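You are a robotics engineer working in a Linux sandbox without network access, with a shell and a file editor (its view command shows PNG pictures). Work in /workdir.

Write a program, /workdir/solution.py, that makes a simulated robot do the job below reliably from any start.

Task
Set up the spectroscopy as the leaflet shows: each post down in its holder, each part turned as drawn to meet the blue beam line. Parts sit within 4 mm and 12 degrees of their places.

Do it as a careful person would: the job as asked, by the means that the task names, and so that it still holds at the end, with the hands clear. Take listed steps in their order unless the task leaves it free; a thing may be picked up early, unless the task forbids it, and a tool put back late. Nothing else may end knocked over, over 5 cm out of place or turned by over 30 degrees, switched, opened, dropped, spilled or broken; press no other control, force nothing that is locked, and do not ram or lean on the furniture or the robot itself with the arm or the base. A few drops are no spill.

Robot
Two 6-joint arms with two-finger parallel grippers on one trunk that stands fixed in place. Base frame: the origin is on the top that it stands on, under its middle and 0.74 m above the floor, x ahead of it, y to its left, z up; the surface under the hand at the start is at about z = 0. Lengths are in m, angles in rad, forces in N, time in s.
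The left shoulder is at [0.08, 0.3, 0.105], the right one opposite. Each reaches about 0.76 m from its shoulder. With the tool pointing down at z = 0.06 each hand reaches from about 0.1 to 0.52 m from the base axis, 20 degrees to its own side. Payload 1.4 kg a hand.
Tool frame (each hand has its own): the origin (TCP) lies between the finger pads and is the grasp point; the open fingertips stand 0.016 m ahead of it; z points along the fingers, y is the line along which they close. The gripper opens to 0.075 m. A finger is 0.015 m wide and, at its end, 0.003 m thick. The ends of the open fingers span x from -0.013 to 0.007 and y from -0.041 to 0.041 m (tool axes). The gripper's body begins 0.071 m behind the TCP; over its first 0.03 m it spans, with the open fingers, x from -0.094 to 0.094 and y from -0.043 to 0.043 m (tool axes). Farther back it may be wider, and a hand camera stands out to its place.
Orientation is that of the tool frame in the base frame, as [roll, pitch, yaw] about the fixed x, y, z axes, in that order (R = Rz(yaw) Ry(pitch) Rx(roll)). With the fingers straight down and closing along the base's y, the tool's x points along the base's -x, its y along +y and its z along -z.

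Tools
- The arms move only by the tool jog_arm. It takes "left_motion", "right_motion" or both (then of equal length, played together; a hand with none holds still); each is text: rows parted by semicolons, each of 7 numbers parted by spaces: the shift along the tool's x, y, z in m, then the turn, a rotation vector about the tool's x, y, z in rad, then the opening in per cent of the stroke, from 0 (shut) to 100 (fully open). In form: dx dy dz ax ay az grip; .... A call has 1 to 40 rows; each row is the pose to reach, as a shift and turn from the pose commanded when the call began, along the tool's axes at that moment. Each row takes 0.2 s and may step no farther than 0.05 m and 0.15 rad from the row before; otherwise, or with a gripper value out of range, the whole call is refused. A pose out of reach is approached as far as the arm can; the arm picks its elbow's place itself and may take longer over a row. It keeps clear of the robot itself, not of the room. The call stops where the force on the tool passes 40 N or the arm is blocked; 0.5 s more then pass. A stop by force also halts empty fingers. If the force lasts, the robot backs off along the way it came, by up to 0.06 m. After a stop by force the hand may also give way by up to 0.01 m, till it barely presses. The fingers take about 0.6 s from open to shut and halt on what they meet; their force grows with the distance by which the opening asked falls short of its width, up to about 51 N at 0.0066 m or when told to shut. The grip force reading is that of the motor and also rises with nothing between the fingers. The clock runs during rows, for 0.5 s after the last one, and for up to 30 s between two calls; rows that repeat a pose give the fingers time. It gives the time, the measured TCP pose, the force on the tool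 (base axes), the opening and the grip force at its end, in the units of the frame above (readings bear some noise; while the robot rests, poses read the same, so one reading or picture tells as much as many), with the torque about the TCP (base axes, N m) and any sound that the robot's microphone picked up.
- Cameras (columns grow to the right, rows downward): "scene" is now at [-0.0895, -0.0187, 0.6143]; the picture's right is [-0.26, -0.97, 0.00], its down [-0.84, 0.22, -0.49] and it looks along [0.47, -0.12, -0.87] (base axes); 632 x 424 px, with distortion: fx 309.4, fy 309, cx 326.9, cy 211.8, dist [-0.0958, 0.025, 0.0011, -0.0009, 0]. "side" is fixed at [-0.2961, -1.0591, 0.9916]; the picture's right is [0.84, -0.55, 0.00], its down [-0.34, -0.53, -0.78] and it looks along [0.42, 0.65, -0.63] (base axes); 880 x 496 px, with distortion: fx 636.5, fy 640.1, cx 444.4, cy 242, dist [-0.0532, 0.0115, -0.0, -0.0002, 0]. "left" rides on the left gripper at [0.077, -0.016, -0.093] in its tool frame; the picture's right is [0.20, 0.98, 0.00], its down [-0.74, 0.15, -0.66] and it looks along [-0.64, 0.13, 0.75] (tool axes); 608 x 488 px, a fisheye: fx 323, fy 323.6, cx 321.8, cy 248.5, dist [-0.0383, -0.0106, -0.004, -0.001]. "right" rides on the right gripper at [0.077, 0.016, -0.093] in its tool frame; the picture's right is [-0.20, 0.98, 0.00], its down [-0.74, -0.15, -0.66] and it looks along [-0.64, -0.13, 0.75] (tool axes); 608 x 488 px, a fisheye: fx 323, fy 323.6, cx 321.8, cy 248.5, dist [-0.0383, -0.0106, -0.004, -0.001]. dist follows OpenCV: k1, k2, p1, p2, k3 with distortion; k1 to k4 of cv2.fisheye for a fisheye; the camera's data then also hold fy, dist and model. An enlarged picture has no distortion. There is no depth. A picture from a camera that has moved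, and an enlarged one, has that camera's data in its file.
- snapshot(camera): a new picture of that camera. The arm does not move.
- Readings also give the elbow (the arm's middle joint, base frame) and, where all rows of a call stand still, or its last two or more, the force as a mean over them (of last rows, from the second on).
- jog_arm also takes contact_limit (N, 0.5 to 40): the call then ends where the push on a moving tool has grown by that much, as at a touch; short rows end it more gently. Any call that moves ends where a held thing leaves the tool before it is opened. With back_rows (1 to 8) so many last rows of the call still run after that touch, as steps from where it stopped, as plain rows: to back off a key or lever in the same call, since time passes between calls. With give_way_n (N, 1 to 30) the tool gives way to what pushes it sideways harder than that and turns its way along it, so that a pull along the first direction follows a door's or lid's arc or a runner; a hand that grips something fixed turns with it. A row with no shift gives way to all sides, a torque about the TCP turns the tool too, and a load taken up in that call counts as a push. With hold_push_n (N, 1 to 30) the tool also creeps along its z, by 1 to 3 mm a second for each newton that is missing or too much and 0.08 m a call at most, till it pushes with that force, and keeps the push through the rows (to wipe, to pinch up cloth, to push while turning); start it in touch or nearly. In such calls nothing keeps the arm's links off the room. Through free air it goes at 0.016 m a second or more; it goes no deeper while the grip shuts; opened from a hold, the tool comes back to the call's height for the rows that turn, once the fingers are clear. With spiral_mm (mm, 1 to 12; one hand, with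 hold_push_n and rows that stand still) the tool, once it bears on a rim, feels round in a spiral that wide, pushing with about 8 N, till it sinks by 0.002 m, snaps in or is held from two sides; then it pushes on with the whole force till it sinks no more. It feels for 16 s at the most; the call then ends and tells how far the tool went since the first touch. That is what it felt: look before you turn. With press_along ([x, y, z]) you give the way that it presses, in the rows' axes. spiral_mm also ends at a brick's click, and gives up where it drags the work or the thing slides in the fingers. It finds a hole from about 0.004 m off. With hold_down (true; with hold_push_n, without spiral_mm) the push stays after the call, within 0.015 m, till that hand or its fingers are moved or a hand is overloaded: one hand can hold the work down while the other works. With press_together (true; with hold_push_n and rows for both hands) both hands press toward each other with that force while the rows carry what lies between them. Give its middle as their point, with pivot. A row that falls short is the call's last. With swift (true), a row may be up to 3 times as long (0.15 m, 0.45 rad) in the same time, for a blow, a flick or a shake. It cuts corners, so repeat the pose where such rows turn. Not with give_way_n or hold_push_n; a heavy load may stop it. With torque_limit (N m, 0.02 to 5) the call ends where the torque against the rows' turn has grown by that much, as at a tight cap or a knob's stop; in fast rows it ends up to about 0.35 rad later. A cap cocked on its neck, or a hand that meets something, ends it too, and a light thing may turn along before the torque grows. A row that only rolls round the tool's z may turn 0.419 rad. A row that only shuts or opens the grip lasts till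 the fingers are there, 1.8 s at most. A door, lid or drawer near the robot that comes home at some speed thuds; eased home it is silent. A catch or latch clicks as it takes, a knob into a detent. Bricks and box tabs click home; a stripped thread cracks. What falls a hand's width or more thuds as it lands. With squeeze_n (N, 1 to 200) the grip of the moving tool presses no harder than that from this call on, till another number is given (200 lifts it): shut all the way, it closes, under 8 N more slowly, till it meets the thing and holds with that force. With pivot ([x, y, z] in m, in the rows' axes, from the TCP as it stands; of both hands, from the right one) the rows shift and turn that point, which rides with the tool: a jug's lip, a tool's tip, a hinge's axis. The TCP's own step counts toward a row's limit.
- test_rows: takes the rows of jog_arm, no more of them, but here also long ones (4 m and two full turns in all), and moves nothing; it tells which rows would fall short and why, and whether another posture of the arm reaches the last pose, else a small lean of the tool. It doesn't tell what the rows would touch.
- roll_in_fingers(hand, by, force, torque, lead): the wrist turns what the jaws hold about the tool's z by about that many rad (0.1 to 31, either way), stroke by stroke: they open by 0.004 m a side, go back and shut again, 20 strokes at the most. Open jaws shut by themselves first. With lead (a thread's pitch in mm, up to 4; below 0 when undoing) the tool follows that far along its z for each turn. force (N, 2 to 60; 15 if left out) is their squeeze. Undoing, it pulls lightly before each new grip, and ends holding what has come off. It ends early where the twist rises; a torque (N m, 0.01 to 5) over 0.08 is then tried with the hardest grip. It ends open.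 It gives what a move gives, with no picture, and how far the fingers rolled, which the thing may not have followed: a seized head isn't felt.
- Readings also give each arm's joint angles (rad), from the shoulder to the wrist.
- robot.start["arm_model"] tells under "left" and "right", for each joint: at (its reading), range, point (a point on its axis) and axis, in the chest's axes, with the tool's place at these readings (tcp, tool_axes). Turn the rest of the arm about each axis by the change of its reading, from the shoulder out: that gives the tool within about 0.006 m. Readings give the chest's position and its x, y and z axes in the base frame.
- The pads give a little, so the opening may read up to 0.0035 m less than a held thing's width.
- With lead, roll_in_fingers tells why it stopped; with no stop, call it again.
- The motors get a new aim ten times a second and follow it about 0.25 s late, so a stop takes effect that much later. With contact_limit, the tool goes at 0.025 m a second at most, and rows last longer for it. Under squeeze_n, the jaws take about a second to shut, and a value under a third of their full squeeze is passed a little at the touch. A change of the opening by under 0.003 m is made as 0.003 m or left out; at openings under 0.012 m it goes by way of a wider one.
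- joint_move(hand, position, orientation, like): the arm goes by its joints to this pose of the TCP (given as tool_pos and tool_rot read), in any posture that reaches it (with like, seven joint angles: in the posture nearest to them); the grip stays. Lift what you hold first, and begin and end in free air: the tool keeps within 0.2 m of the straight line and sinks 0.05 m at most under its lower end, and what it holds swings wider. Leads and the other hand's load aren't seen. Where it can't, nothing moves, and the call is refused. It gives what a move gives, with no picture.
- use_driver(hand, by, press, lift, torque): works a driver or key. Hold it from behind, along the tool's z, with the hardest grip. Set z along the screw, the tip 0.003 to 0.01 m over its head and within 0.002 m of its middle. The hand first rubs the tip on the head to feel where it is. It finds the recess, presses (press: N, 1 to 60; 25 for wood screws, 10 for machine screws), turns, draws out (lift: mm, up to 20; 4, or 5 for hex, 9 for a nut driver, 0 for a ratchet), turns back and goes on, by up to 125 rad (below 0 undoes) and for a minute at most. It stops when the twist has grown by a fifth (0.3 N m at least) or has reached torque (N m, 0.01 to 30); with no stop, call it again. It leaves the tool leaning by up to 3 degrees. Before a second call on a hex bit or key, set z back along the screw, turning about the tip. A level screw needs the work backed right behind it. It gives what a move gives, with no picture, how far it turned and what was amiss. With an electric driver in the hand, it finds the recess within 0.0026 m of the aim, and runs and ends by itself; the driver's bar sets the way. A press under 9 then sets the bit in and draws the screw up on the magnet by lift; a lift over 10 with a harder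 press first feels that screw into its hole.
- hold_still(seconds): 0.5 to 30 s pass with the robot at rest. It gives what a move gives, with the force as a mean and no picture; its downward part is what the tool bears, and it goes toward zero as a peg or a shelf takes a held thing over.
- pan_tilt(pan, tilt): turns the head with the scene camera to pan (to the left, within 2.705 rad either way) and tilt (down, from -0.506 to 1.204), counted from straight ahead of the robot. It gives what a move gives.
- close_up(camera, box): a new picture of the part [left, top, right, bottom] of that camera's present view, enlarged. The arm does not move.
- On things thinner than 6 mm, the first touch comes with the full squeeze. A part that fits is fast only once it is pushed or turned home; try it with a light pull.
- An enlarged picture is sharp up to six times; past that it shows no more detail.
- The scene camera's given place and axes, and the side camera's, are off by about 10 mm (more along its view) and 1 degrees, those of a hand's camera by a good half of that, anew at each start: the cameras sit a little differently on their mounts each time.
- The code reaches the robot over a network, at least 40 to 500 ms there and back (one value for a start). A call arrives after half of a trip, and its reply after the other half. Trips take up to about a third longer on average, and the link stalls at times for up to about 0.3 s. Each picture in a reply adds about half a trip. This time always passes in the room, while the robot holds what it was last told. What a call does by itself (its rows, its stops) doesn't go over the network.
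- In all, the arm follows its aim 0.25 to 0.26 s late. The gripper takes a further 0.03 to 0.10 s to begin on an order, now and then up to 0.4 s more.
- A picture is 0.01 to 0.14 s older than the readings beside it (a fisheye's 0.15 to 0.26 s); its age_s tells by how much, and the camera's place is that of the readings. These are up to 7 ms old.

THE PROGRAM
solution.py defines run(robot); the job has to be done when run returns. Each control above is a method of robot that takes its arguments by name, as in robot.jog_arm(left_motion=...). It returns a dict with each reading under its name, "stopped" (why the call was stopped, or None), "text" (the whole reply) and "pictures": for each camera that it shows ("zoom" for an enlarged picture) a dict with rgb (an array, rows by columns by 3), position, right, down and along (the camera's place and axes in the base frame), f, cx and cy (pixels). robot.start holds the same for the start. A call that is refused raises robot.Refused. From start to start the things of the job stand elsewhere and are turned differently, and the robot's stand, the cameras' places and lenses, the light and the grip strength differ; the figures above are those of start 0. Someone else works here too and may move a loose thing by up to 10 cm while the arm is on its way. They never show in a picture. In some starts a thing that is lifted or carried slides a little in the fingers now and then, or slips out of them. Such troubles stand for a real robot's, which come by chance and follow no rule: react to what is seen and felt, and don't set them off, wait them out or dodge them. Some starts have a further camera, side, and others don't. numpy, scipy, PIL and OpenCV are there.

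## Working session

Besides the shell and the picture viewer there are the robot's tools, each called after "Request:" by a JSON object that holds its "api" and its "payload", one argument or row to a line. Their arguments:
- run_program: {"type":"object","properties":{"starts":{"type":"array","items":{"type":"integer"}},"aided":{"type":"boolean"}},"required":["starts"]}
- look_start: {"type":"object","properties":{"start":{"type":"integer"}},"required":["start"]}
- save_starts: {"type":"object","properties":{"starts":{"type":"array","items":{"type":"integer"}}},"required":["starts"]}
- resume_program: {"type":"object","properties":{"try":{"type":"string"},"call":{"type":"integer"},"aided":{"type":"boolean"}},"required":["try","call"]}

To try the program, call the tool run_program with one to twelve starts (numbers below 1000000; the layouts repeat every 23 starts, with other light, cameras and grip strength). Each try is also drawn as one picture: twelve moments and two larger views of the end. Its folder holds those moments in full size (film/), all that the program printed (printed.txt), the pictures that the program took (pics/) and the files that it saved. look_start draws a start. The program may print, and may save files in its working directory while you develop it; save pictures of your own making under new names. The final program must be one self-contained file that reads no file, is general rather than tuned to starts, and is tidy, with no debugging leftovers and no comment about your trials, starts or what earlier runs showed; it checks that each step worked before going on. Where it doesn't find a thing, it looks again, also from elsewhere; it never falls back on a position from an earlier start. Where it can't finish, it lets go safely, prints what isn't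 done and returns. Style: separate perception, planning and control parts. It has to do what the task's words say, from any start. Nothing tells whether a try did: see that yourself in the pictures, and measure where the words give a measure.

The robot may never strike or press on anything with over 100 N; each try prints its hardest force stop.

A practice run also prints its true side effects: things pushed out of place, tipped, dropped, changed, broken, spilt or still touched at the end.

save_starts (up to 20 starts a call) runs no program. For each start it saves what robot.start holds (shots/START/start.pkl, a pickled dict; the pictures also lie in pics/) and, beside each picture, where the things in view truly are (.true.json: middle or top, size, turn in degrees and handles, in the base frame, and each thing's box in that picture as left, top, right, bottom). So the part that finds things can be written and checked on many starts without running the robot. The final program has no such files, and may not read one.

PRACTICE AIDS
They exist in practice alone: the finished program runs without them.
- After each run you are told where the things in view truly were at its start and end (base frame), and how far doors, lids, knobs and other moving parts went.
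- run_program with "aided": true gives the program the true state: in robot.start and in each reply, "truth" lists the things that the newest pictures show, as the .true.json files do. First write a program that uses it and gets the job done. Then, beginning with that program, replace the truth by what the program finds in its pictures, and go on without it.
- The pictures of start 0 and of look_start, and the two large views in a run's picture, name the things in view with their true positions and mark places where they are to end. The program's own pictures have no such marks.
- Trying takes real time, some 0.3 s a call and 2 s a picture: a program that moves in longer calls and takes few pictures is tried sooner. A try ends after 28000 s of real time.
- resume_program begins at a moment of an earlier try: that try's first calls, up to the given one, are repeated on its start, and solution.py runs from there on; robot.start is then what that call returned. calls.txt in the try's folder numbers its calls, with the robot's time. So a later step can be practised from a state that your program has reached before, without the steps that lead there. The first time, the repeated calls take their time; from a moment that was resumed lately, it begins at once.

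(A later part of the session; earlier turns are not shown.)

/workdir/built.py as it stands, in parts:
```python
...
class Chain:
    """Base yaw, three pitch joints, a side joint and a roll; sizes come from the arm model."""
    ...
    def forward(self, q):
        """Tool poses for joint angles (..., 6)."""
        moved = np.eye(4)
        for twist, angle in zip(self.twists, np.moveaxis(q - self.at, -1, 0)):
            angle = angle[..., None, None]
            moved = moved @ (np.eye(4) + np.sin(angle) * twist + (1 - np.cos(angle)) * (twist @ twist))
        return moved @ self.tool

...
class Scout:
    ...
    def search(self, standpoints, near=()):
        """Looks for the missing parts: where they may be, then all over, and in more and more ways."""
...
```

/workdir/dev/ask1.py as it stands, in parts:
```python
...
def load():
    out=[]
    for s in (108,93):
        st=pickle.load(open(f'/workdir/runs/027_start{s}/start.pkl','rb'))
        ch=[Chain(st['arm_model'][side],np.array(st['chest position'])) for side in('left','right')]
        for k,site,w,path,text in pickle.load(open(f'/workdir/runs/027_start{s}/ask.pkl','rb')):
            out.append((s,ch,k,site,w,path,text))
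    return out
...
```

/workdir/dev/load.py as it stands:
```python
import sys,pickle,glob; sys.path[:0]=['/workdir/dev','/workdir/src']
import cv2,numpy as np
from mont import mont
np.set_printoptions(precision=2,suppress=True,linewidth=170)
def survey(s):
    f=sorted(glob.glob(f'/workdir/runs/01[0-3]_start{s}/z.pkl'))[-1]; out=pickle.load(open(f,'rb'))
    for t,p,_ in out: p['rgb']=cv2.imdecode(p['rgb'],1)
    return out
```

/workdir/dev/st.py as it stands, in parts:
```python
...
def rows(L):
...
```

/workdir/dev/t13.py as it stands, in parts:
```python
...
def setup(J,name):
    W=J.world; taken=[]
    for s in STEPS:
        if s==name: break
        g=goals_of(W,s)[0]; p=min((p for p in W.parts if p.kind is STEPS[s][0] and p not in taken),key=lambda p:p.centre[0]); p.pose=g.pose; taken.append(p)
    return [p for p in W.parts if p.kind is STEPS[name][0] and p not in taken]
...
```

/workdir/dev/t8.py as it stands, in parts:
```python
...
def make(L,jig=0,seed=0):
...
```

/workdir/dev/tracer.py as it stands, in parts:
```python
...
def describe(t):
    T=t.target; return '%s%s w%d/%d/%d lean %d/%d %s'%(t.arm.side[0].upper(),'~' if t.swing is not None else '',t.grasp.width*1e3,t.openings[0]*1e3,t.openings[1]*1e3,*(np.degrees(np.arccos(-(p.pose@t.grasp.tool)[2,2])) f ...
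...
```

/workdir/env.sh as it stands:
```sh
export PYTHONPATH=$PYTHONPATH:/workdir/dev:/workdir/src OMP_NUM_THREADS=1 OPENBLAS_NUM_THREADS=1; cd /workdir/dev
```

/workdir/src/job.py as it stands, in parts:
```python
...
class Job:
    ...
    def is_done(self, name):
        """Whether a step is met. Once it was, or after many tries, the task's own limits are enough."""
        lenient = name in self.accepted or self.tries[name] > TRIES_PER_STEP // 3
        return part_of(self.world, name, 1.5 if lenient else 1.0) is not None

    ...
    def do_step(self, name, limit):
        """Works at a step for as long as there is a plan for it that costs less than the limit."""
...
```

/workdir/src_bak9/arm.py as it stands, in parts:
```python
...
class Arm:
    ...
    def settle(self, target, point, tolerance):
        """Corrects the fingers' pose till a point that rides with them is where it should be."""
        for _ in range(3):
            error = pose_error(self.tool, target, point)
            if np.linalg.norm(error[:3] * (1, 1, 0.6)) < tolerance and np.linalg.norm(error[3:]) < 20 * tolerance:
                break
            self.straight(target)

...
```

```bash
cd /workdir; . ./env.sh; cat > t15.py <<'EOF'
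from t13 import *
L,name,T=pickle.load(open(sys.argv[1],'rb')); J=make(L); W=J.world; p=setup(J,name)[0]; p.pose=T
def carry_out(part,t): part.pose=t.target.pose; print(part.kind.name,describe(t),'%.0f'%t.cost)
J.hands.carry_out=carry_out; J.do_step(name,np.inf); print(J.is_done(name))
EOF
python t15.py /tmp/f_c.pkl; cat /tmp/a.txt; grep -n "held up" -B14 -A3 ../runs/030_start113/log.txt | cut -c1-175 | grep -v "registered\|holders" | head -120
```

```text
collimator L w12/28 lean 27/33 table 8
collimator R w11/27 lean 34/45 H8 5
collimator L~ w34/50 lean 5/5 goal -1
True
L 19 cube table 0 [0. 0. 1.] [ 341. -119.   61.] ok 0s R w32/48 lean 15/15 goal 0
L 6 cube table 0 [0. 0. 1.] [ 404. -182.   61.] ok 0s R w32/48 lean 0/0 goal 1
L 15 cube table 0 [0. 0. 1.] [379.  33.  61.] ok 0s L w32/48 lean 15/15 goal 0
L 15 cube table 0 [0. 0. 1.] [379.  33.  61.] ok 0s L w32/48 lean 15/15 goal 0
L 10 cube table 1 [1.  0.  0.2] [221.   8.  61.] ok 1s L w12/20 lean 31/31 table 8, R w32/48 lean 34/45 goal 3
L 2 cube table 1 [1.  0.  0.2] [306.  71.  61.] ok 0s L w32/48 lean 34/45 goal 8
L 13 cube table 1 [1.  0.  0.2] [ 383. -285.   61.] ok 1s L w12/28 lean 18/18 table 4, R w32/48 lean 49/30 goal 4
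L 11 cube table 1 [1.  0.  0.2] [342.  35.  61.] ok 2s L w32/48 lean 4/4 table 0, L w32/48 lean 19/60 goal 7
L 10 cube table 2 [-0.  0. -1.] [221.   8.  61.] ok 11s L w32/48 lean 0/0 table 1, R w12/28 lean 59/40 table 15, R w32/48 lean 34/45 goal 3
L 11 cube table 2 [-0.  0. -1.] [342.  35.  61.] ok 20s L w32/48 lean 0/0 table 1, L w32/48 lean 5/5 table 2, L w12/28 lean 54/45 table 11, R w32/48 lean 29/50 goal 7
L 7 cube table 2 [-0.  0. -1.] [400. 222.  61.] ok 9s L w32/48 lean 0/0 table 1, R w12/28 lean 54/45 table 11, L w32/48 lean 39/40 H2 2, L~ w32/48 lean 0/0 goal -1
L 19 cube table 2 [-0.  0. -1.] [ 341. -119.   61.] ok 11s R w32/48 lean 0/0 table 1, L w12/28 lean 54/45 table 12, R w32/48 lean 10/10 table 0, R w32/48 lean 39/40 goal 2
cube table ['++++', '++++', '++++']
L 22 cradle 0 [0. 0. 1.] [214.  96.  61.] ok 1s L w36/52 lean 0/0 goal 0
L 3 cradle 0 [0. 0. 1.] [223.  41.  61.] ok 0s L w36/52 lean 0/0 goal 0
L 12 cradle 0 [0. 0. 1.] [401.  -1.  61.] ok 0s L w36/52 lean 14/14 goal 2
L 22 cradle 0 [0. 0. 1.] [214.  96.  61.] ok 0s L w36/52 lean 0/0 goal 0
L 5 cradle 1 [ 0.  -1.   0.2] [335.   3.  61.] ok 2s L w15/23 lean 11/11 table 8, R w15/31 lean 33/45 H1 6, R~ w36/52 lean 15/15 goal -0
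L 18 cradle 1 [ 0.  -1.   0.2] [445. 293.  61.] ok 10s L w12/28 lean 41/41 table 16, R w15/31 lean 38/40 H4 6, L w36/52 lean 14/14 goal 2
L 6 cradle 1 [ 0.  -1.   0.2] [404. -98.  61.] ok 1s L w15/31 lean 33/45 H5 6, R w36/52 lean 15/15 goal 1
L 15 cradle 1 [ 0.  -1.   0.2] [381. 117.  61.] ok 2s L w12/28 lean 11/11 table 3, L w15/31 lean 48/30 goal 10
L 4 cradle 2 [-0.  0. -1.] [408. 264.  61.] ok 9s L w36/52 lean 25/25 table 3, R w12/28 lean 60/41 table 10, L w15/31 lean 38/40 H1 6, L~ w36/52 lean 0/0 goal -1
L 16 cradle 2 [-0.  0. -1.] [305.  67.  61.] ok 2s L w12/28 lean 65/36 table 12, L w15/31 lean 33/45 goal 6
L 1 cradle 2 [-0.  0. -1.] [343. -37.  61.] ok 30s L w36/52 lean 0/0 table 0, L w12/20 lean 60/41 table 16, R w15/31 lean 18/60 goal 12
L 2 cradle 3 [-0.8  0.   0.6] [225.  91.  61.] ok 0s L w36/52 lean 11/45 H1 1, L~ w36/52 lean 0/0 goal -1
L 17 cradle 3 [-0.8  0.   0.6] [ 253. -117.   61.] ok 0s R w36/52 lean 56/0 goal 3
L 4 cradle 3 [-0.8  0.   0.6] [408. 264.  61.] ok 0s L w36/52 lean 26/30 goal 1
cradle ['++++', '++++', '-+++', '-+++']
540-[ 927  822]    mv l 16 d 363.1 err [-0.2 -2.9 -3. ] [ 0.2  0.4 -0.2] F [ 0.5 -0.7  0. ] w 62.6   
541-[ 931  828]    mv r 30 d 716.1 err [ 2.3 -0.8 -2.2] [-0.9 -0.1  0. ] F [-1.1 -2.3 -1.2] w 66.2   
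542-[ 931  830]    mv r 3 d 0.0 err [ 0.8  0.  -1.9] [-0.8 -0.1  0.1] F [-0.2 -0.3  0.3] w 66.2   
544-[ 932  830]   update mirror 0.42 sight 0.99 [-0.7 -2.   0.3] [ 0.  -0.2  0. ] at [220.3 346.4  23.5] v026_mirror
545-[ 934  832]    mv r 8 d 4.4 err [ 0.5  1.  -0.9] [ 0.2 -0.1  0.1] F [ 0.2  1.7 -0.1] w 66.2   
546-[ 935  835]    mv r 8 d 1.4 err [ 1.   0.9 -1.5] [ 0.2 -0.1  0. ] F [ 0.7  0.6 -0.2] w 66.2   
548-[ 936  835]   update mirror 0.43 sight 0.99 [-0.4 -0.6 -0. ] [ 0.  -0.   0.1] at [219.9 345.8  23.5] v027_mirror
549-[ 938  839]    mv r 14 d 35.9 err [-1.1 -1.   2.8] [-0.2  0.2  0. ] F [-0.5 -3.4 -1.3] w 66.2   
550-[ 939  841]    mv r 8 d 3.1 err [1.3 1.2 2.5] [ 0.3 -0.3 -0.2] F [-0.1 -2.7 -0.4] w 66.2   
551-[ 940  843]    mv r 8 d 3.0 err [ 0.1 -1.8 -3.1] [-0.3  0.2  0. ] F [-1.9 -4.  -0.7] w 66.2   
552-[ 941  845]    mv r 8 d 3.6 err [0.1 2.4 3.3] [ 0.3 -0.1 -0. ] F [ 0.6 -0.1 -0.5] w 66.2   
553-[ 942  848]    mv r 11 d 19.1 err [-1.5 -1.3 -6.5] [-0.7  0.3 -0. ] F [0.9 4.3 0.6] w 66.2   
554:[ 942  848] PRINT the hand was held up on its way to the mirror
555-[ 943  848] PLAN back mirror 12.6 L w50/66/66 lean 30/60 H8, R w40/56/56 lean 15/15 goal
556-[ 944  850]    mv l 2 d 0.0 err [-1.8  0.9  4.1] [ 0.2 -0.8  0.2] F [ 0.7  0.8 -0.5] w 66.6   
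557-[ 948  857]    mv r 27 d 733.7 err [-4.3 -8.4 -0.6] [ 0.7 -0.5 -0.8] F [-0.1  0.9  2.4] w 66.2   
--
585-[ 997  911]    mv l 10 d 9.5 err [ 3.2 -5.9 13.6] [-3.1 -1.8 -0.8] F [-0.1  0.6 -1.7] w 50.4   
586-[ 997  911] bear [ 0.5 -4.5 31.2]
587-[ 999  914]    mv l 10 d 15.9 err [ 1.2  0.5 -1.2] [ 0.1  0.3 -0.1] F [-0.4 -0.3 -1. ] w 50.4   
588-[1000  914]   dots [-0.3  0.1  0. ] [ 0.  -0.   0.1]
589-[1001  914]   inhand 0.39 0.39 [-0.9 -0.   0.6] [ 0.1 -1.3 -0.1] v033_held
590-[1004  917]    mv l 9 d 1.8 err [-0.9  0.1 -0.5] [ 0.2  0.1 -0. ] F [ 0.1 -0.6 -2. ] w 50.4   
591-[1005  919]    mv l 8 d 1.0 err [-1.  -0.3  0.9] [-0.1 -0.3 -0.2] F [-0.1  0.2 -0.6] w 50.4   
592-[1007  921]    mv l 8 d 1.4 err [ 1.6  0.3 -0.4] [0.  0.  0.2] F [-1.3 -0.9 -1.7] w 50.4   
593-[1009  924]    mv l 8 d 1.7 err [-1.1  0.5  0.4] [-0.1 -0.1  0.2] F [-0.9 -0.3 -1.6] w 50.4   
594-[1011  926]    mv l 8 d 7.2 err [-0.3 -0.8  0.3] [ 0.1  0.3 -0.3] F [ 0.5 -0.3 -1.3] w 50.4   
595-[1011  926]  down to 26.5 [-1.2  1.2 26.9] [ 0.1  0.3 -0.3] F [ 0.5 -0.3 -1.3]
596-[1013  928]    mv l 10 d 15.2 err [ 0.3 -1.1  0.7] [-0.3 -0.1 -0.3] F [ 1.   0.6 -1.4] w 50.4   
597-[1013  928] bear [-7.2 10.9 12.8]
598-[1015  932]    mv l 12 d 28.9 err [ 0.5 -0.1  0.3] [-0.1  0.  -0.2] F [-0.4  0.4 -1.2] w 50.4   
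599:[1015  932] PRINT the hand was held up with the mirror
600-[1016  932] PLAN back mirror 12.4 L w50/0/66 lean 66/65 H3, R w40/56/56 lean 15/15 goal
601-[1021  938]    mv l 26 d 292.2 err [-2.8 -3.   4.4] [ 0.6  0.2 -0.8] F [-0.6 -1.1 -1.4] w 50.4   
602-[1022  938]   inhand 0.44 0.44 [ 1.   0.1 -1.4] [-0.5  1.4 -0.1] v034_held
--
610-[1037  952]    mv l 10 d 9.9 err [ 0.8  1.8 -2. ] [-0.  -0.2  0.4] F [ 0.8 -0.5 -2.2] w 50.4   
611-[1038  952]   inhand 0.41 0.41 [ 0.2  0.  -0.2] [-0.1 -0.2 -0. ] v036_held
613-[1041  956]    mv l 9 d 2.9 err [ 0.4 -0.3  2.2] [-0.4 -0.5  0. ] F [-0.8  4.4 -2.5] w 50.4   
614-[1042  958]    mv l 9 d 2.3 err [-0.7 -1.7  0.8] [-0.1  0.3 -0.3] F [-0.5  5.1 -3.8] w 50.4   
615-[1044  960]    mv l 9 d 2.0 err [ 0.5 -0.1 -3.9] [0.4 0.2 0.1] F [ 0.6  0.8 -1.3] w 50.4   
616-[1046  963]    mv l 8 d 3.9 err [ 0.3  1.  -1.8] [0.4 0.2 0. ] F [ 0.   0.  -1.4] w 50.4   
617-[1048  966]    mv l 11 d 14.3 err [-1.4  0.7  6.5] [-0.3 -0.2  0.2] F [ 0.1  2.5 -1.8] w 50.4   
618-[1048  966]  down to 26.5 [-2.8  0.4 33.3] [-0.3 -0.2  0.2] F [ 0.1  2.5 -1.8]
619-[1051  968]    mv l 10 d 9.0 err [-1.  -0.6  9.5] [-1.1 -0.5 -0. ] F [-0.2  3.6 -1.5] w 50.4   
620-[1051  968] bear [-7.6  5.1 28. ]
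621-[1053  971]    mv l 11 d 8.7 err [-1.1 -0.9  3.4] [-0.7 -0.3  0.1] F [ 0.4 -3.5 -0.4] w 50.4   
622-[1053  971] bear [-13.1  10.7  16.6]
623-[1055  974]    mv l 12 d 27.9 err [-1.5 -0.   3.5] [-0.4 -0.2 -0. ] F [ 0.8 -0.9 -1.6] w 50.4   
624:[1055  974] PRINT the hand was held up with the mirror
625-[1056  974] PLAN back mirror 13.6 L w50/0/66 lean 66/66 H7, R w40/56/56 lean 15/15 goal
626-[1062  981]    mv l 25 d 204.7 err [ 0.5  2.1 -3.6] [-0.3 -0.1  0.8] F [ 0.2 -0.1 -0.9] w 50.4   
627-[1063  981]   dots [ 0.9  0.5 -0.7] [ 0.1 -0.   0.1]
--
638-[1081 1000]    mv l 10 d 9.7 err [ 1.6 -5.5 13.8] [-2.9 -1.4 -0.3] F [-1.2  2.  -1.4] w 50.4   
639-[1081 1000] bear [ 2.2 -2.9 31.1]
640-[1083 1002]    mv l 10 d 15.9 err [-0.6 -0.4  0.9] [-0.1 -0.1  0.2] F [-0.4  0.2  0.5] w 50.4   
641-[1084 1002]   dots [0.5 0.3 0.2] [-0.1  0.   0.1]
642-[1084 1002]   inhand 0.35 0.35 [-0.  -0.3  0.1] [ 0.   0.2 -0.6] v039_held
643-[1086 1005]    mv l 8 d 1.1 err [-0.6  0.1 -0.5] [ 0.   0.1 -0.3] F [ 0.1  0.8 -0.3] w 50.4   
644-[1088 1008]    mv l 8 d 0.8 err [ 0.6 -0.3 -2. ] [0.4 0.1 0.2] F [ 0.4  0.4 -1.7] w 50.4   
645-[1090 1010]    mv l 8 d 2.1 err [0.9 0.5 3. ] [-0.1 -0.2  0.1] F [-0.1  0.1 -2.4] w 50.4   
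646-[1092 1012]    mv l 8 d 3.2 err [ 0.  -1.  -0.8] [ 0.1 -0.  -0. ] F [ 0.6 -1.9  1.1] w 50.4   
647-[1094 1014]    mv l 8 d 5.8 err [-0.5  0.3 -0.2] [ 0.  -0.1  0.1] F [ 1.  -0.6 -1.6] w 50.4   
648-[1094 1014]  down to 26.5 [-0.5  2.2 26.3] [ 0.  -0.1  0.1] F [ 1.  -0.6 -1.6]
649-[1096 1017]    mv l 10 d 15.9 err [-0.2 -1.9  3.8] [-0.8 -0.1 -0.1] F [ 0.1  0.7 -1.3] w 50.4   
650-[1096 1017] bear [-4.9 10.  15.4]
651-[1098 1020]    mv l 12 d 29.5 err [-0.5  1.5 -3. ] [ 0.2  0.1 -0.3] F [ 0.4 -0.7 -0.8] w 50.4   
652:[1098 1020] PRINT the hand was held up with the mirror
653-[1099 1020] PLAN back mirror 14.0 L w50/0/66 lean 65/65 H6, R w44/60/60 lean 15/15 goal
654-[1102 1024]    mv l 13 d 84.8 err [0.5 0.6 1.6] [ 0. -0.  0.] F [-0.9  1.1 -0.8] w 50.4   
655-[1103 1024]   dots [-0.2  0.2 -1.1] [ 0.2 -0.  -0. ]
656-[1104 1024]   inhand 0.36 0.36 [ 0.3  0.3 -0.4] [-0.   0.1  0.6] v040_held
657-[1106 1028]    mv l 10 d 8.1 err [ 0.6 -0.1 -0.4] [0.1 0.  0.3] F [ 0.4 -0.2 -1.3] w 50.4   
658-[1107 1028]   dots [ 0.3 -0.5  0.2] [ 0.1 -0.   0.1]
659-[1108 1028]   inhand 0.36 0.36 [ 0.   0.1 -0.1] [-0.2  0.3 -0.1] v041_held
660-[1110 1031]    mv l 8 d 1.1 err [-0.3 -1.5  2.2] [-0.3 -0.1  0.1] F [ 0.5 -2.1 -1.2] w 50.4   
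661-[1111 1034]    mv l 8 d 2.7 err [-0.9 -0.  -0.8] [ 0.2  0.2 -0.1] F [ 0.5  0.5 -2.4] w 50.4   
662-[1113 1036]    mv l 8 d 1.2 err [ 0.6 -0.6  0.8] [-0.3 -0.  -0.2] F [-0.3 -0.4 -1.5] w 50.4   
663-[1115 1038]    mv l 8 d 1.2 err [ 0.5 -0.  -0.6] [ 0.  -0.2  0.2] F [ 0.1 -0.7 -1.7] w 50.4   
664-[1117 1040]    mv l 8 d 6.0 err [0.2 0.8 3.1] [-0.2  0.  -0. ] F [-0.3  2.8 -1. ] w 50.4   
665-[1117 1040]  down to 26.5 [ 0.2  0.5 29.8] [-0.2  0.  -0. ] F [-0.3  2.8 -1. ]
666-[1119 1043]    mv l 10 d 12.5 err [1.4 0.1 3.4] [-0.5 -0.1 -0.2] F [-0.4  0.5 -0.9] w 50.4   
667-[1119 1043] bear [-1.7 10.3 18.5]
668-[1121 1046]    mv l 11 d 26.1 err [-0.7  1.9 -1. ] [0.1 0.2 0.1] F [-0.7  1.2 -3.2] w 50.4   
669:[1121 1046] PRINT the hand was held up with the mirror
670-[1127 1053]    mv l 30 d 367.2 err [ 3.5 -5.8  0.2] [-2.9  0.  -0.1] F [ 1.7 -0.9  0. ] w 50.4   
671-[1130 1056]    mv l 12 d 128.2 err [  4. -10.  -4.] [-2.9 -0.8  0.1] F [-0.3 -0.4 -1.9] w 50.4   
672-[1133 1056]   inhand 0.41 0.41 [ 0.3 -0.1 -0.8] [ 0.   0.4 -0.1] v042_held
```

```bash
cd /workdir; . ./env.sh; cat > t16.py <<'EOF'
from rp import *
np.set_printoptions(precision=1,suppress=True,linewidth=200)
R=[]
for d in sorted(glob.glob('/workdir/runs/0[23][0-5]_start*')):
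    if not os.path.exists(d+'/moves.pkl') or int(d.split('/')[-1][:3])<24: continue
    st=pickle.load(open(d+'/start.pkl','rb'))
    ch={s:Chain(st['arm_model'][s],np.array(st['chest position'])) for s in('left','right')}; last={}
    for side,start,lead,path,leads,q,held,F,w in pickle.load(open(d+'/moves.pkl','rb')):
        calm=len(path)>=8 and np.all(leads[-1]==0) and np.abs(np.abs(leads[-7]/TRAIL)-2.2).max()<.01
        if calm and last.get(side) is not None and np.abs(path[-1]-start).max()<.03:
            T=ch[side].forward(path[-1]); r=np.linalg.norm((T[:3,3]-ch[side].base)[:2]); e=(ch[side].forward(q)-T)[:3,3]
            R.append((r,held,*(q-path[-1])*1e3,*(path[-1]-start)*1e3,*np.sign(leads[-7]),*last[side],*e*1e3,*path[-1]))
        last[side]=(*np.sign(leads[-7]),*(q-path[-1])*1e3) if calm else None
R=np.array(R); np.save('/tmp/settle.npy',R)
for a,b in((0,.3),(.3,.42),(.42,.5),(.5,.8)):
    m=(R[:,0]>a)&(R[:,0]<b); print('r',a,b,m.sum(),'z sd',R[m,34].std().round(1))
    for j in(1,2,3):
        e,dq,s,s0,e0=R[m,2+j],R[m,8+j],R[m,14+j],R[m,20+j],R[m,26+j]; A=np.c_[np.ones(m.sum()),dq,s-s0,e0]; c=np.linalg.lstsq(A,e,rcond=None)[0]
        print('   J%d sd %.1f same-sign sd %.1f (%d)  fit[1,dq,ds,e0]'%(j+1,e.std(),e[s==s0].std(),(s==s0).sum()),c.round(2).tolist(),'res %.1f'%(e-A@c).std())
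m=R[:,0]>.5; print(np.c_[R[m,0]*100,R[m,3:6],R[m,9:12],R[m,15:18],R[m,21:24],R[m,34]][:40])
EOF
python t16.py
```

```text
r 0 0.3 663 z sd 0.8
   J2 sd 3.4 same-sign sd 3.4 (663)  fit[1,dq,ds,e0] [0.04, -0.02, 0.0, -0.38] res 3.1
   J3 sd 2.8 same-sign sd 2.8 (663)  fit[1,dq,ds,e0] [0.38, -0.03, 0.0, -0.14] res 2.8
   J4 sd 3.4 same-sign sd 3.4 (663)  fit[1,dq,ds,e0] [-0.57, 0.09, 0.0, -0.16] res 3.3
r 0.3 0.42 950 z sd 1.2
   J2 sd 3.0 same-sign sd 3.0 (950)  fit[1,dq,ds,e0] [0.13, -0.12, 0.0, -0.25] res 3.0
   J3 sd 4.0 same-sign sd 4.0 (950)  fit[1,dq,ds,e0] [-0.11, -0.0, 0.0, -0.21] res 3.8
   J4 sd 4.5 same-sign sd 4.5 (950)  fit[1,dq,ds,e0] [0.18, 0.03, 0.0, -0.09] res 4.5
r 0.42 0.5 480 z sd 1.5
   J2 sd 3.1 same-sign sd 3.1 (480)  fit[1,dq,ds,e0] [0.44, 0.01, 0.0, -0.08] res 3.1
   J3 sd 6.0 same-sign sd 6.0 (480)  fit[1,dq,ds,e0] [-0.43, 0.06, 0.0, -0.36] res 5.3
   J4 sd 5.3 same-sign sd 5.3 (480)  fit[1,dq,ds,e0] [0.36, 0.05, 0.0, -0.38] res 4.7
r 0.5 0.8 342 z sd 2.0
   J2 sd 3.3 same-sign sd 3.3 (342)  fit[1,dq,ds,e0] [-0.05, -0.31, 0.0, -0.25] res 3.1
   J3 sd 7.3 same-sign sd 7.3 (342)  fit[1,dq,ds,e0] [0.0, 0.04, 0.0, -0.32] res 6.8
   J4 sd 6.4 same-sign sd 6.4 (341)  fit[1,dq,ds,e0] [0.29, -0.04, -4.11, -0.35] res 6.0
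[[ 53.9  -3.9  -0.   -3.5  11.2  -1.7  -6.3   1.   -1.   -1.    1.   -1.   -1.    2.5]
 [ 56.4   4.    1.6  -3.4 -11.3   7.9  -6.    1.   -1.   -1.    1.   -1.   -1.   -2.4]
 [ 56.4  -4.5  14.6  -4.7  -4.   -1.6   3.4   1.   -1.   -1.    1.   -1.   -1.   -2.4]
 [ 56.4  -2.3 -11.4   2.2   4.5 -14.6   4.7   1.   -1.   -1.    1.   -1.   -1.    5.3]
 [ 52.1   5.5  -2.7  -2.2   0.4  10.4  -4.    1.   -1.    1.    1.   -1.    1.   -1.7]
 [ 52.1   1.3   6.3  -7.7  -5.5   2.7   2.2   1.   -1.    1.    1.   -1.    1.   -1.7]
 [ 63.1   3.1   6.1  -6.5  -4.2  19.4  -4.5   1.   -1.   -1.    1.   -1.   -1.   -3.4]
 [ 63.1   3.5   2.1  -0.5  -3.1  -6.1   6.5   1.   -1.   -1.    1.   -1.   -1.   -2.9]
 [ 63.1  -7.   -5.4   5.1  -3.5  -2.1   0.5   1.   -1.   -1.    1.   -1.   -1.    5.7]
 [ 52.3   1.1  -1.9  -0.7   6.8 -19.   17.8   1.   -1.   -1.    1.   -1.   -1.   -0.1]
 [ 52.3   0.6  -0.5  -3.2  -1.1   1.9   0.7   1.   -1.   -1.    1.   -1.   -1.    0.1]
 [ 52.3  -3.4   8.9  -7.1  -0.6   0.5   3.2   1.   -1.   -1.    1.   -1.   -1.   -0.8]
 [ 51.5  -5.5  -1.2   3.3   5.4   1.8  -4.1   1.   -1.   -1.    1.   -1.   -1.    2.7]
 [ 51.5  -5.5  -1.1   3.2   5.5   1.2  -3.3   1.   -1.   -1.    1.   -1.   -1.    2.7]
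 [ 51.5  -5.4  -0.9   2.9   5.5   1.1  -3.2   1.   -1.   -1.    1.   -1.   -1.    2.6]
 [ 57.3   0.7   0.8   3.1  -0.6  -2.   -1.1   1.   -1.   -1.    1.   -1.   -1.   -1.5]
 [ 57.3   1.1   1.9  -2.8  -0.7  -0.8  -3.1   1.   -1.   -1.    1.   -1.   -1.   -0.9]
 [ 57.3   2.4  -0.9   0.5  -1.1  -1.9   2.8   1.   -1.   -1.    1.   -1.   -1.   -1.1]
 [ 57.1   1.   -2.4   4.5  -2.8  -5.6  12.6   1.   -1.   -1.    1.   -1.   -1.   -0.4]
 [ 57.5   2.6 -10.7   4.5   9.4  -6.3   2.1   1.   -1.   -1.    1.   -1.   -1.    2.4]
 [ 57.5   2.   -0.9  -3.3  -2.6  10.7  -4.5   1.   -1.   -1.    1.   -1.   -1.    0. ]
 [ 57.5  -0.1   1.4   2.9  -2.    0.9   3.3   1.   -1.   -1.    1.   -1.   -1.   -1.2]
 [ 57.2   1.8   0.9  -2.   -1.1  -3.3   4.2   1.   -1.   -1.    1.   -1.   -1.   -1. ]
 [ 57.2   0.9  -3.7   9.6  -0.6  -2.9   2.4   1.   -1.   -1.    1.   -1.   -1.   -0.9]
 [ 57.2  -0.7  -5.4   2.6  -0.9   3.7  -9.6   1.   -1.   -1.    1.   -1.   -1.    2.3]
 [ 57.2  -0.8  -3.    2.9   0.7   5.4  -2.6   1.   -1.   -1.    1.   -1.   -1.    1.2]
 [ 57.4  -2.8   3.2   0.4   3.6 -13.7  11.3   1.   -1.   -1.    1.   -1.   -1.    0. ]
 [ 57.4  -0.9  -4.7   2.8   2.8  -3.2  -0.4   1.   -1.   -1.    1.   -1.   -1.    2. ]
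 [ 57.4  -1.2  -5.2   7.1   0.9   4.7  -2.8   1.   -1.   -1.    1.   -1.   -1.    1.5]
 [ 57.4   0.    4.8  -0.   -5.9  -5.9  22.1   1.   -1.   -1.    1.   -1.   -1.   -2.2]
 [ 57.4  -0.1  -1.3   8.   -0.   -4.8   0.    1.   -1.   -1.    1.   -1.   -1.   -1.1]
 [ 57.4  -1.3  -3.5  11.    0.1   1.3  -8.    1.   -1.   -1.    1.   -1.   -1.   -0.1]
 [ 57.    0.8   0.1  -2.7  -5.7  -0.6  10.2   1.   -1.   -1.    1.   -1.   -1.    0.1]
 [ 57.   -2.2   0.9   5.   -0.8  -0.1   2.7   1.   -1.   -1.    1.   -1.   -1.   -0.3]
 [ 57.   -2.2  -0.4  -1.    2.2  -0.9  -5.    1.   -1.   -1.    1.   -1.   -1.    1.6]
 [ 57.   -1.3  -2.    7.6  -2.9  -6.6  16.3   1.   -1.   -1.    1.   -1.   -1.   -0. ]
 [ 57.   -1.9  -3.9   8.2   1.3   2.   -7.6   1.   -1.   -1.    1.   -1.   -1.    1. ]
 [ 57.   -1.8  -1.1  -1.9   1.9   3.9  -8.2   1.   -1.   -1.    1.   -1.   -1.    1.9]
 [ 57.5  -0.6  -1.    0.2   4.    3.    0.6   1.   -1.   -1.    1.   -1.   -1.    0.8]
 [ 57.5   1.   -0.1   0.8   0.6   1.   -0.2   1.   -1.   -1.    1.   -1.   -1.   -0.7]]
```

```bash
cd /workdir; . ./env.sh; grep -n "held up" -B12 -A2 ../runs/030_start119/log.txt | cut -c1-175 | grep -v "registered\|holders"; grep -n "held up" -B10 -A2 ../runs/030_start116/log.txt | cut -c1-175 | grep -v "registered\|holders"; grep -n "slipped" -B12 -A2 ../runs/030_start140/log.txt | cut -c1-175 | grep -v "registered\|holders"
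```

```text
128-[ 274  258]    mv l 22 d 141.3 err [-0.6 -0.6  2.7] [ 0.3 -0.2  0.1] F [-0.4 -0.2 -0.2] w 51.6   
130-[ 275  258]   update cradle 0.41 sight 1.00 [0.  0.  0.9] [ 0.2 -0.1 -0.6] at [489.9 570.1  36.4] v007_cradle
131-[ 277  261]    mv l 10 d 19.2 err [-0.8  0.8 -3.7] [-0.3  0.1 -0. ] F [0.2 0.4 0.9] w 51.6   
132-[ 278  263]    mv l 8 d 3.9 err [-1.1 -0.4 -3.3] [-0.6  0.6  0.3] F [1.9 1.4 0.5] w 51.6   
134-[ 279  263]   update cradle 0.41 sight 1.00 [0.  0.  0.5] [ 0.4 -0.  -0.2] at [489.9 570.1  36.8] v008_cradle
135-[ 281  267]    mv l 14 d 34.0 err [1.2 1.2 1.9] [ 0.4 -0.3 -0.3] F [2.1 1.4 2. ] w 51.6   
136-[ 282  269]    mv l 8 d 2.5 err [-0.8 -1.2 -3.5] [-0.3  0.3  0.4] F [-2.3 -1.8 -1.3] w 51.6   
137-[ 283  271]    mv l 9 d 3.8 err [-0.4  0.6  2. ] [ 0.1 -0.2 -0.3] F [0.7 2.1 0.8] w 51.6   
138-[ 284  274]    mv l 8 d 2.1 err [1.5 1.1 3.8] [ 0.1 -0.3  0.3] F [3.  2.4 0.3] w 51.6   
139-[ 285  276]    mv l 11 d 19.1 err [ 0.8 -1.5 -2.6] [-0.   0.4 -0.2] F [-0.3  0.5 -0.2] w 51.6   
140:[ 285  276] PRINT the hand was held up on its way to the cradle
141-[ 285  276] PLAN cradle 4.7 L w36/52/52 lean 15/14 goal
142-[ 289  283]    mv l 30 d 75.1 err [1.5 1.4 4.7] [ 0.4 -1.  -0.2] F [-2.  -0.1 -1. ] w 51.6   
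--
654-[1031 1146] PLAN iris 3.2 L w10/26/26 lean 0/0 goal
655-[1032 1148]    mv l 2 d 0.0 err [0.1 0.2 0.1] [-0.  -0.   0.1] F [-0.3  0.2 -0.2] w 25.8   
656-[1033 1151]    mv l 13 d 115.2 err [ 3.7 -0.2  3.9] [-0.1 -1.   0.4] F [ 0.4 -0.1 -0.4] w 25.8   
657-[1034 1151]   dots [-1.5  0.  -1. ] [ 0.1  0.  -0. ]
658-[1034 1151]   update iris 0.52 sight 0.99 [-0.5  0.6 -0.2] [-0.1  0.   0.2] at [484.7 188.6  48.6] v088_iris
659-[1036 1154]    mv l 10 d 22.1 err [ 1.7  0.3 -1.9] [ 0.2 -0.4 -0.5] F [-0.9  0.8 -1.3] w 25.8   
660-[1037 1156]    mv l 9 d 2.6 err [ 3.1 -1.5  1. ] [-0.1 -0.7  0. ] F [3.2 0.7 0.9] w 25.8   
661-[1038 1159]    mv l 8 d 3.6 err [ 1.7  0.2 -1. ] [-0.2 -0.3  0.1] F [-1.6  0.4 -1.9] w 25.8   
662-[1039 1159]   dots [ 2.3 -0.1  0.1] [-0.1 -0.3 -0. ]
663-[1039 1159]   update iris 0.56 sight 0.99 [-0.1  0.   0.1] [-0.1 -0.1  0.2] at [484.6 188.6  48.7] v089_iris
664-[1041 1163]    mv l 16 d 37.2 err [-6.1  0.3 14.1] [-0.5 -0.1  0.3] F [0.3 0.4 3.2] w 25.8   
665-[1042 1166]    mv l 13 d 33.8 err [-9.2  1.8 -0.5] [0.3 2.1 0.2] F [-0.2  0.5 -0.2] w 25.8   
666:[1042 1166] PRINT the hand was held up on its way to the iris
667-[1042 1166] PLAN iris 3.6 L w10/26/26 lean 14/15 goal
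668-[1046 1173]    mv l 30 d 66.4 err [ 0.1  0.9 -0.8] [0.3 0.4 0.1] F [ 3.4 -1.7  1. ] w 25.8   
1087-[2031 2176]   update mirror 0.42 sight 0.99 [1.1 4.5 0.4] [ 0.1 -0.   0.2] at [ 222.3 -327.9   22.5] v114_mirror
1088-[2031 2176]    route 17 lack 1.3
1089-[2034 2181]    mv l 12 d 36.3 err [ 0.4 -1.4  0.1] [-0.2 -0.   0.1] F [ 0.5 -0.2  0.1] w 25.3   
1090-[2035 2184]    mv l 8 d 1.5 err [-0.9 -1.   2.1] [-0.2 -0.  -0.2] F [ 0.7 -0.3  0.4] w 25.3   
1092-[2036 2184]   update mirror 0.37 sight 0.98 [0.4 0.3 0.1] [-0.4  0.1  0.1] at [ 222.8 -327.6   22.6] v115_mirror
1093-[2039 2188]    mv l 13 d 36.7 err [ 0.1  1.8 -7.2] [0.3 0.1 0.1] F [ 0.8 -1.8 -0.9] w 25.3   
1094-[2041 2191]    mv l 10 d 7.4 err [ 1.5 -1.9  7.6] [-0.4 -0.4  0.1] F [ 1.  -0.2  0.4] w 25.3   
1095-[2043 2194]    mv l 10 d 20.0 err [ -0.5   1.2 -12.3] [0.8 0.5 0.1] F [-1.5  2.6 -1. ] w 25.3   
1096:[2043 2194] PRINT the hand was held up on its way to the mirror
1097-[2045 2194] PLAN front mirror 14.5 R w50/66/66 lean 24/65 H4, L~ w44/60/60 lean 0/0 H4, L~ w40/56/56 lean 10/10 goal
1098-[2047 2198]    mv r 2 d 0.0 err [-1.2 -0.3  3.1] [-0.  -0.5 -0.2] F [ 0.4  0.1 -1.5] w 66.9   
301-[ 591  642]    mv r 8 d 1.4 err [ 0.1 -0.2  0.1] [ 0.   0.1 -0.2] F [-0.9  0.  -1.4] w 25.3   
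302-[ 592  642]   dots [-0.   0.1  0. ] [-0.  -0.1 -0. ]
303-[ 592  642]   update mirror 0.44 sight 0.98 [ 0.1  0.  -0.2] [ 0.   0.2 -0.1] at [ 342.  -147.2   22.4] v023_mirror
304-[ 594  647]    mv r 15 d 38.3 err [ 0.2 -0.1  0.7] [-0.1 -0.1  0.1] F [1.1 0.9 0.5] w 25.3   
305-[ 595  648]    mv r 2 d 0.0 err [-0.2  0.1  0. ] [-0.   0.   0.1] F [ 0.2 -0.8  0.1] w 8.3   
306-[ 596  649]    mv r 1 d 0.0 err [-0.2  0.2  0. ] [-0.   0.   0.1] F [ 0.7  0.  -0.2] w 8.3   
307-[ 596  649]  closed mirror width 8.3 of 8.9 [-0.   0.   0.7] [-0.1 -0.   0.2]
308-[ 599  652]    mv r 13 d 30.0 err [-3.6 -2.3 -4.5] [-0.9  1.1  0.2] F [-0.2 -0.6 -1. ] w 8.3   
309-[ 600  652]   inhand 0.42 0.42 [ 0.3  0.1 -0.2] [0.1 0.2 0.2] v024_held
310-[ 604  657]    mv r 25 d 163.3 err [ -9.3 -49.9  15.9] [-10.  -40.4   9.2] F [-0.3  0.2 -0.1] w 0.0  !! stopped in row 10 (right hand): the held thing left the tool; the c
311-[ 604  658]    mv r 2 d 0.0 err [0. 0. 0.] [ 0.  0. -0.] F [-0.5  0.  -0.3] w 0.0   
312-[ 605  659]    mv r 1 d 0.0 err [0. 0. 0.] [ 0.  0. -0.] F [ 0.   0.1 -0.4] w 0.0   
313:[ 605  659] PRINT the mirror slipped out of the fingers
314-[ 606  662]    mv r 13 d 54.8 err [-0.7  0.1 -1.5] [-0.1  0.3  0.2] F [1.2 0.4 0.8] w 0.0   
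315-[ 607  662]   dots [-0.9  0.3 -0.3] [0.2 0.2 0. ]
```

```bash
cd /workdir; . ./env.sh; cat > bears.py <<'EOF'
"""python bears.py batch: what each insertion of a post took"""
import sys,glob,re
for d in sorted(glob.glob('/workdir/runs/%s_start*'%sys.argv[1])):
    cur=None; rows=[]
    for l in open(d+'/log.txt'):
        if 'PLAN' in l or 'PRINT' in l:
            if cur and cur[1]: rows.append(cur)
            m=re.search(r'PLAN (.*?) [\d.]+ (\w)(~?) w(\d+)\S* lean (\d+)/(\d+) (\w+)',l); cur=[m.groups(),[]] if m and not m[3] else None
        elif cur and 'down to' in l:
            v=list(map(float,re.findall(r'-?[\d.]+',l.split('down to')[1])[:4]))
            if v[0]>15: cur[1].append('| %.0f,%.0f,%.1f'%tuple(v[1:]))
            elif cur[1]: cur[1].append('v%.0f'%v[3])
        elif cur and 'bear' in l: cur[1].append('b(%.0f,%.0f,%.0f)'%tuple(map(float,re.findall(r'-?[\d.]+',l.split('bear')[1]))))
    if cur and cur[1]: rows.append(cur)
    for g,s in rows:
        if len(s)>int(sys.argv[2]) or int(g[5])>31 and len(sys.argv)>3: print(d[-3:],g[0][:12],'w'+g[3],g[5],' '.join(s)[:230])
EOF
python bears.py 030 3 x
```

```text
113 end mirror w40 15 | 1,3,29.7 b(1,3,30) | 0,-1,20.7 v2
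113 back mirror w50 60 | 0,-4,31.6 b(0,-4,31) | -1,1,26.9 b(-7,11,13)
113 back mirror w50 65 | -3,0,33.3 b(-8,5,28) b(-13,11,17)
113 back mirror w50 66 | 2,-3,31.5 b(2,-3,31) | -0,2,26.3 b(-5,10,15)
113 back mirror w50 65 | 0,0,29.8 b(-2,10,18)
113 back mirror w50 60 | 0,-2,28.4 b(-1,-1,28) b(-1,-1,28) | -1,-0,28.7 b(-2,0,26) b(-2,0,21) v2
113 front mirror w50 45 | -0,0,26.6 b(-1,-1,22) v-1
115 cradle w15 60 | 1,-2,29.7 b(-0,1,25) b(-1,1,22) v0
115 back mirror w44 45 | 1,0,28.1 b(1,2,22) v0
115 front mirror w50 45 | -1,1,26.9 b(-1,-0,21) v-0
115 iris w12 45 | 1,-2,27.6 b(0,-2,26) b(0,-2,26) | 2,-2,28.2 b(2,-2,28) b(2,-3,28) | -1,0,28.3 b(0,-1,23) v-1
115 waveplate w15 30 | 1,-0,26.2 b(1,-3,20) v-2 v-2
116 end mirror w50 45 | 0,-0,28.2 b(-2,1,20) v3 v-0
116 back mirror w50 45 | 1,0,30.3 b(1,2,27) b(1,3,24) v0
116 iris w34 30 | 2,0,28.5 b(2,-0,28) | 3,2,28.2 b(2,1,28) | -0,0,23.1 v3 v-2
116 front mirror w50 65 | 0,1,30.1 b(-0,1,30) | -2,2,31.3 b(-3,0,29) b(-2,-0,30) | 1,0,29.3 b(1,-0,28) b(1,0,23) v4 v1
119 end mirror w44 0 | 2,2,30.2 b(-2,1,25) b(-3,1,20) v0
119 back mirror w50 45 | 1,1,31.0 b(-0,-1,28) b(-1,-1,27) | -3,-0,28.6 b(-2,-1,28) b(-2,-1,28) | 2,4,30.6 b(2,3,29) b(2,3,30) | 0,-0,26.7 b(-0,-1,22) v2
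119 front mirror w50 45 | 1,1,28.6 b(0,-2,28) b(0,-2,27) b(0,-1,26) | 2,0,28.8 b(3,-1,28) b(4,-1,28) | -1,1,28.7 b(1,-2,22) v0
130 end mirror w50 45 | 1,-1,29.2 b(0,-2,25) b(-0,-2,23) v-0
130 back mirror w50 60 | -0,-0,28.1 b(-0,2,22) v0
130 back mirror w40 30 | 2,-4,28.8 b(1,-4,29) | -0,-0,23.2 v5 v-1
130 front mirror w50 75 | -1,0,27.0 b(-1,-2,19) v0
130 iris w10 15 | 1,-0,27.6 b(0,-1,27) | 3,1,27.8 b(3,0,27) | -2,0,24.7 b(-2,-0,19) v1
131 end mirror w50 60 | -1,-1,29.9 b(-0,2,23) v-0
131 back mirror w50 45 | 1,2,30.6 b(1,-1,27) b(1,-2,24) v1
131 front mirror w50 45 | 1,2,30.0 b(-2,-0,22) v0
131 detector w36 30 | 2,4,29.1 b(1,3,29) | -1,-0,18.4 v2
131 iris w10 45 | 0,1,25.4 b(-0,1,19) v-1
133 end mirror w50 45 | 1,0,30.3 b(-2,-1,26) b(-2,1,22) v1
133 cradle w36 46 | 1,0,28.9 b(-0,-0,20) v-0
133 back mirror w50 45 | 0,-0,28.4 b(-0,1,23) v-1
133 front mirror w50 45 | -1,-0,28.1 b(-0,-1,22) v0
140 cube table w32 30 | 3,-2,29.7 b(2,-2,30) | 2,-0,29.7 b(3,-0,30) | 0,-4,29.7 b(1,-4,30) | -0,0,22.1 v0
140 back mirror w8 45 | 0,-0,29.5 b(-1,0,23) v3 v1
140 front mirror w50 75 | 0,1,28.6 b(-2,1,27) b(-1,-0,25) b(-1,-1,21) v-1
140 iris w34 15 | -0,-0,21.2 v6 v5 v5
```

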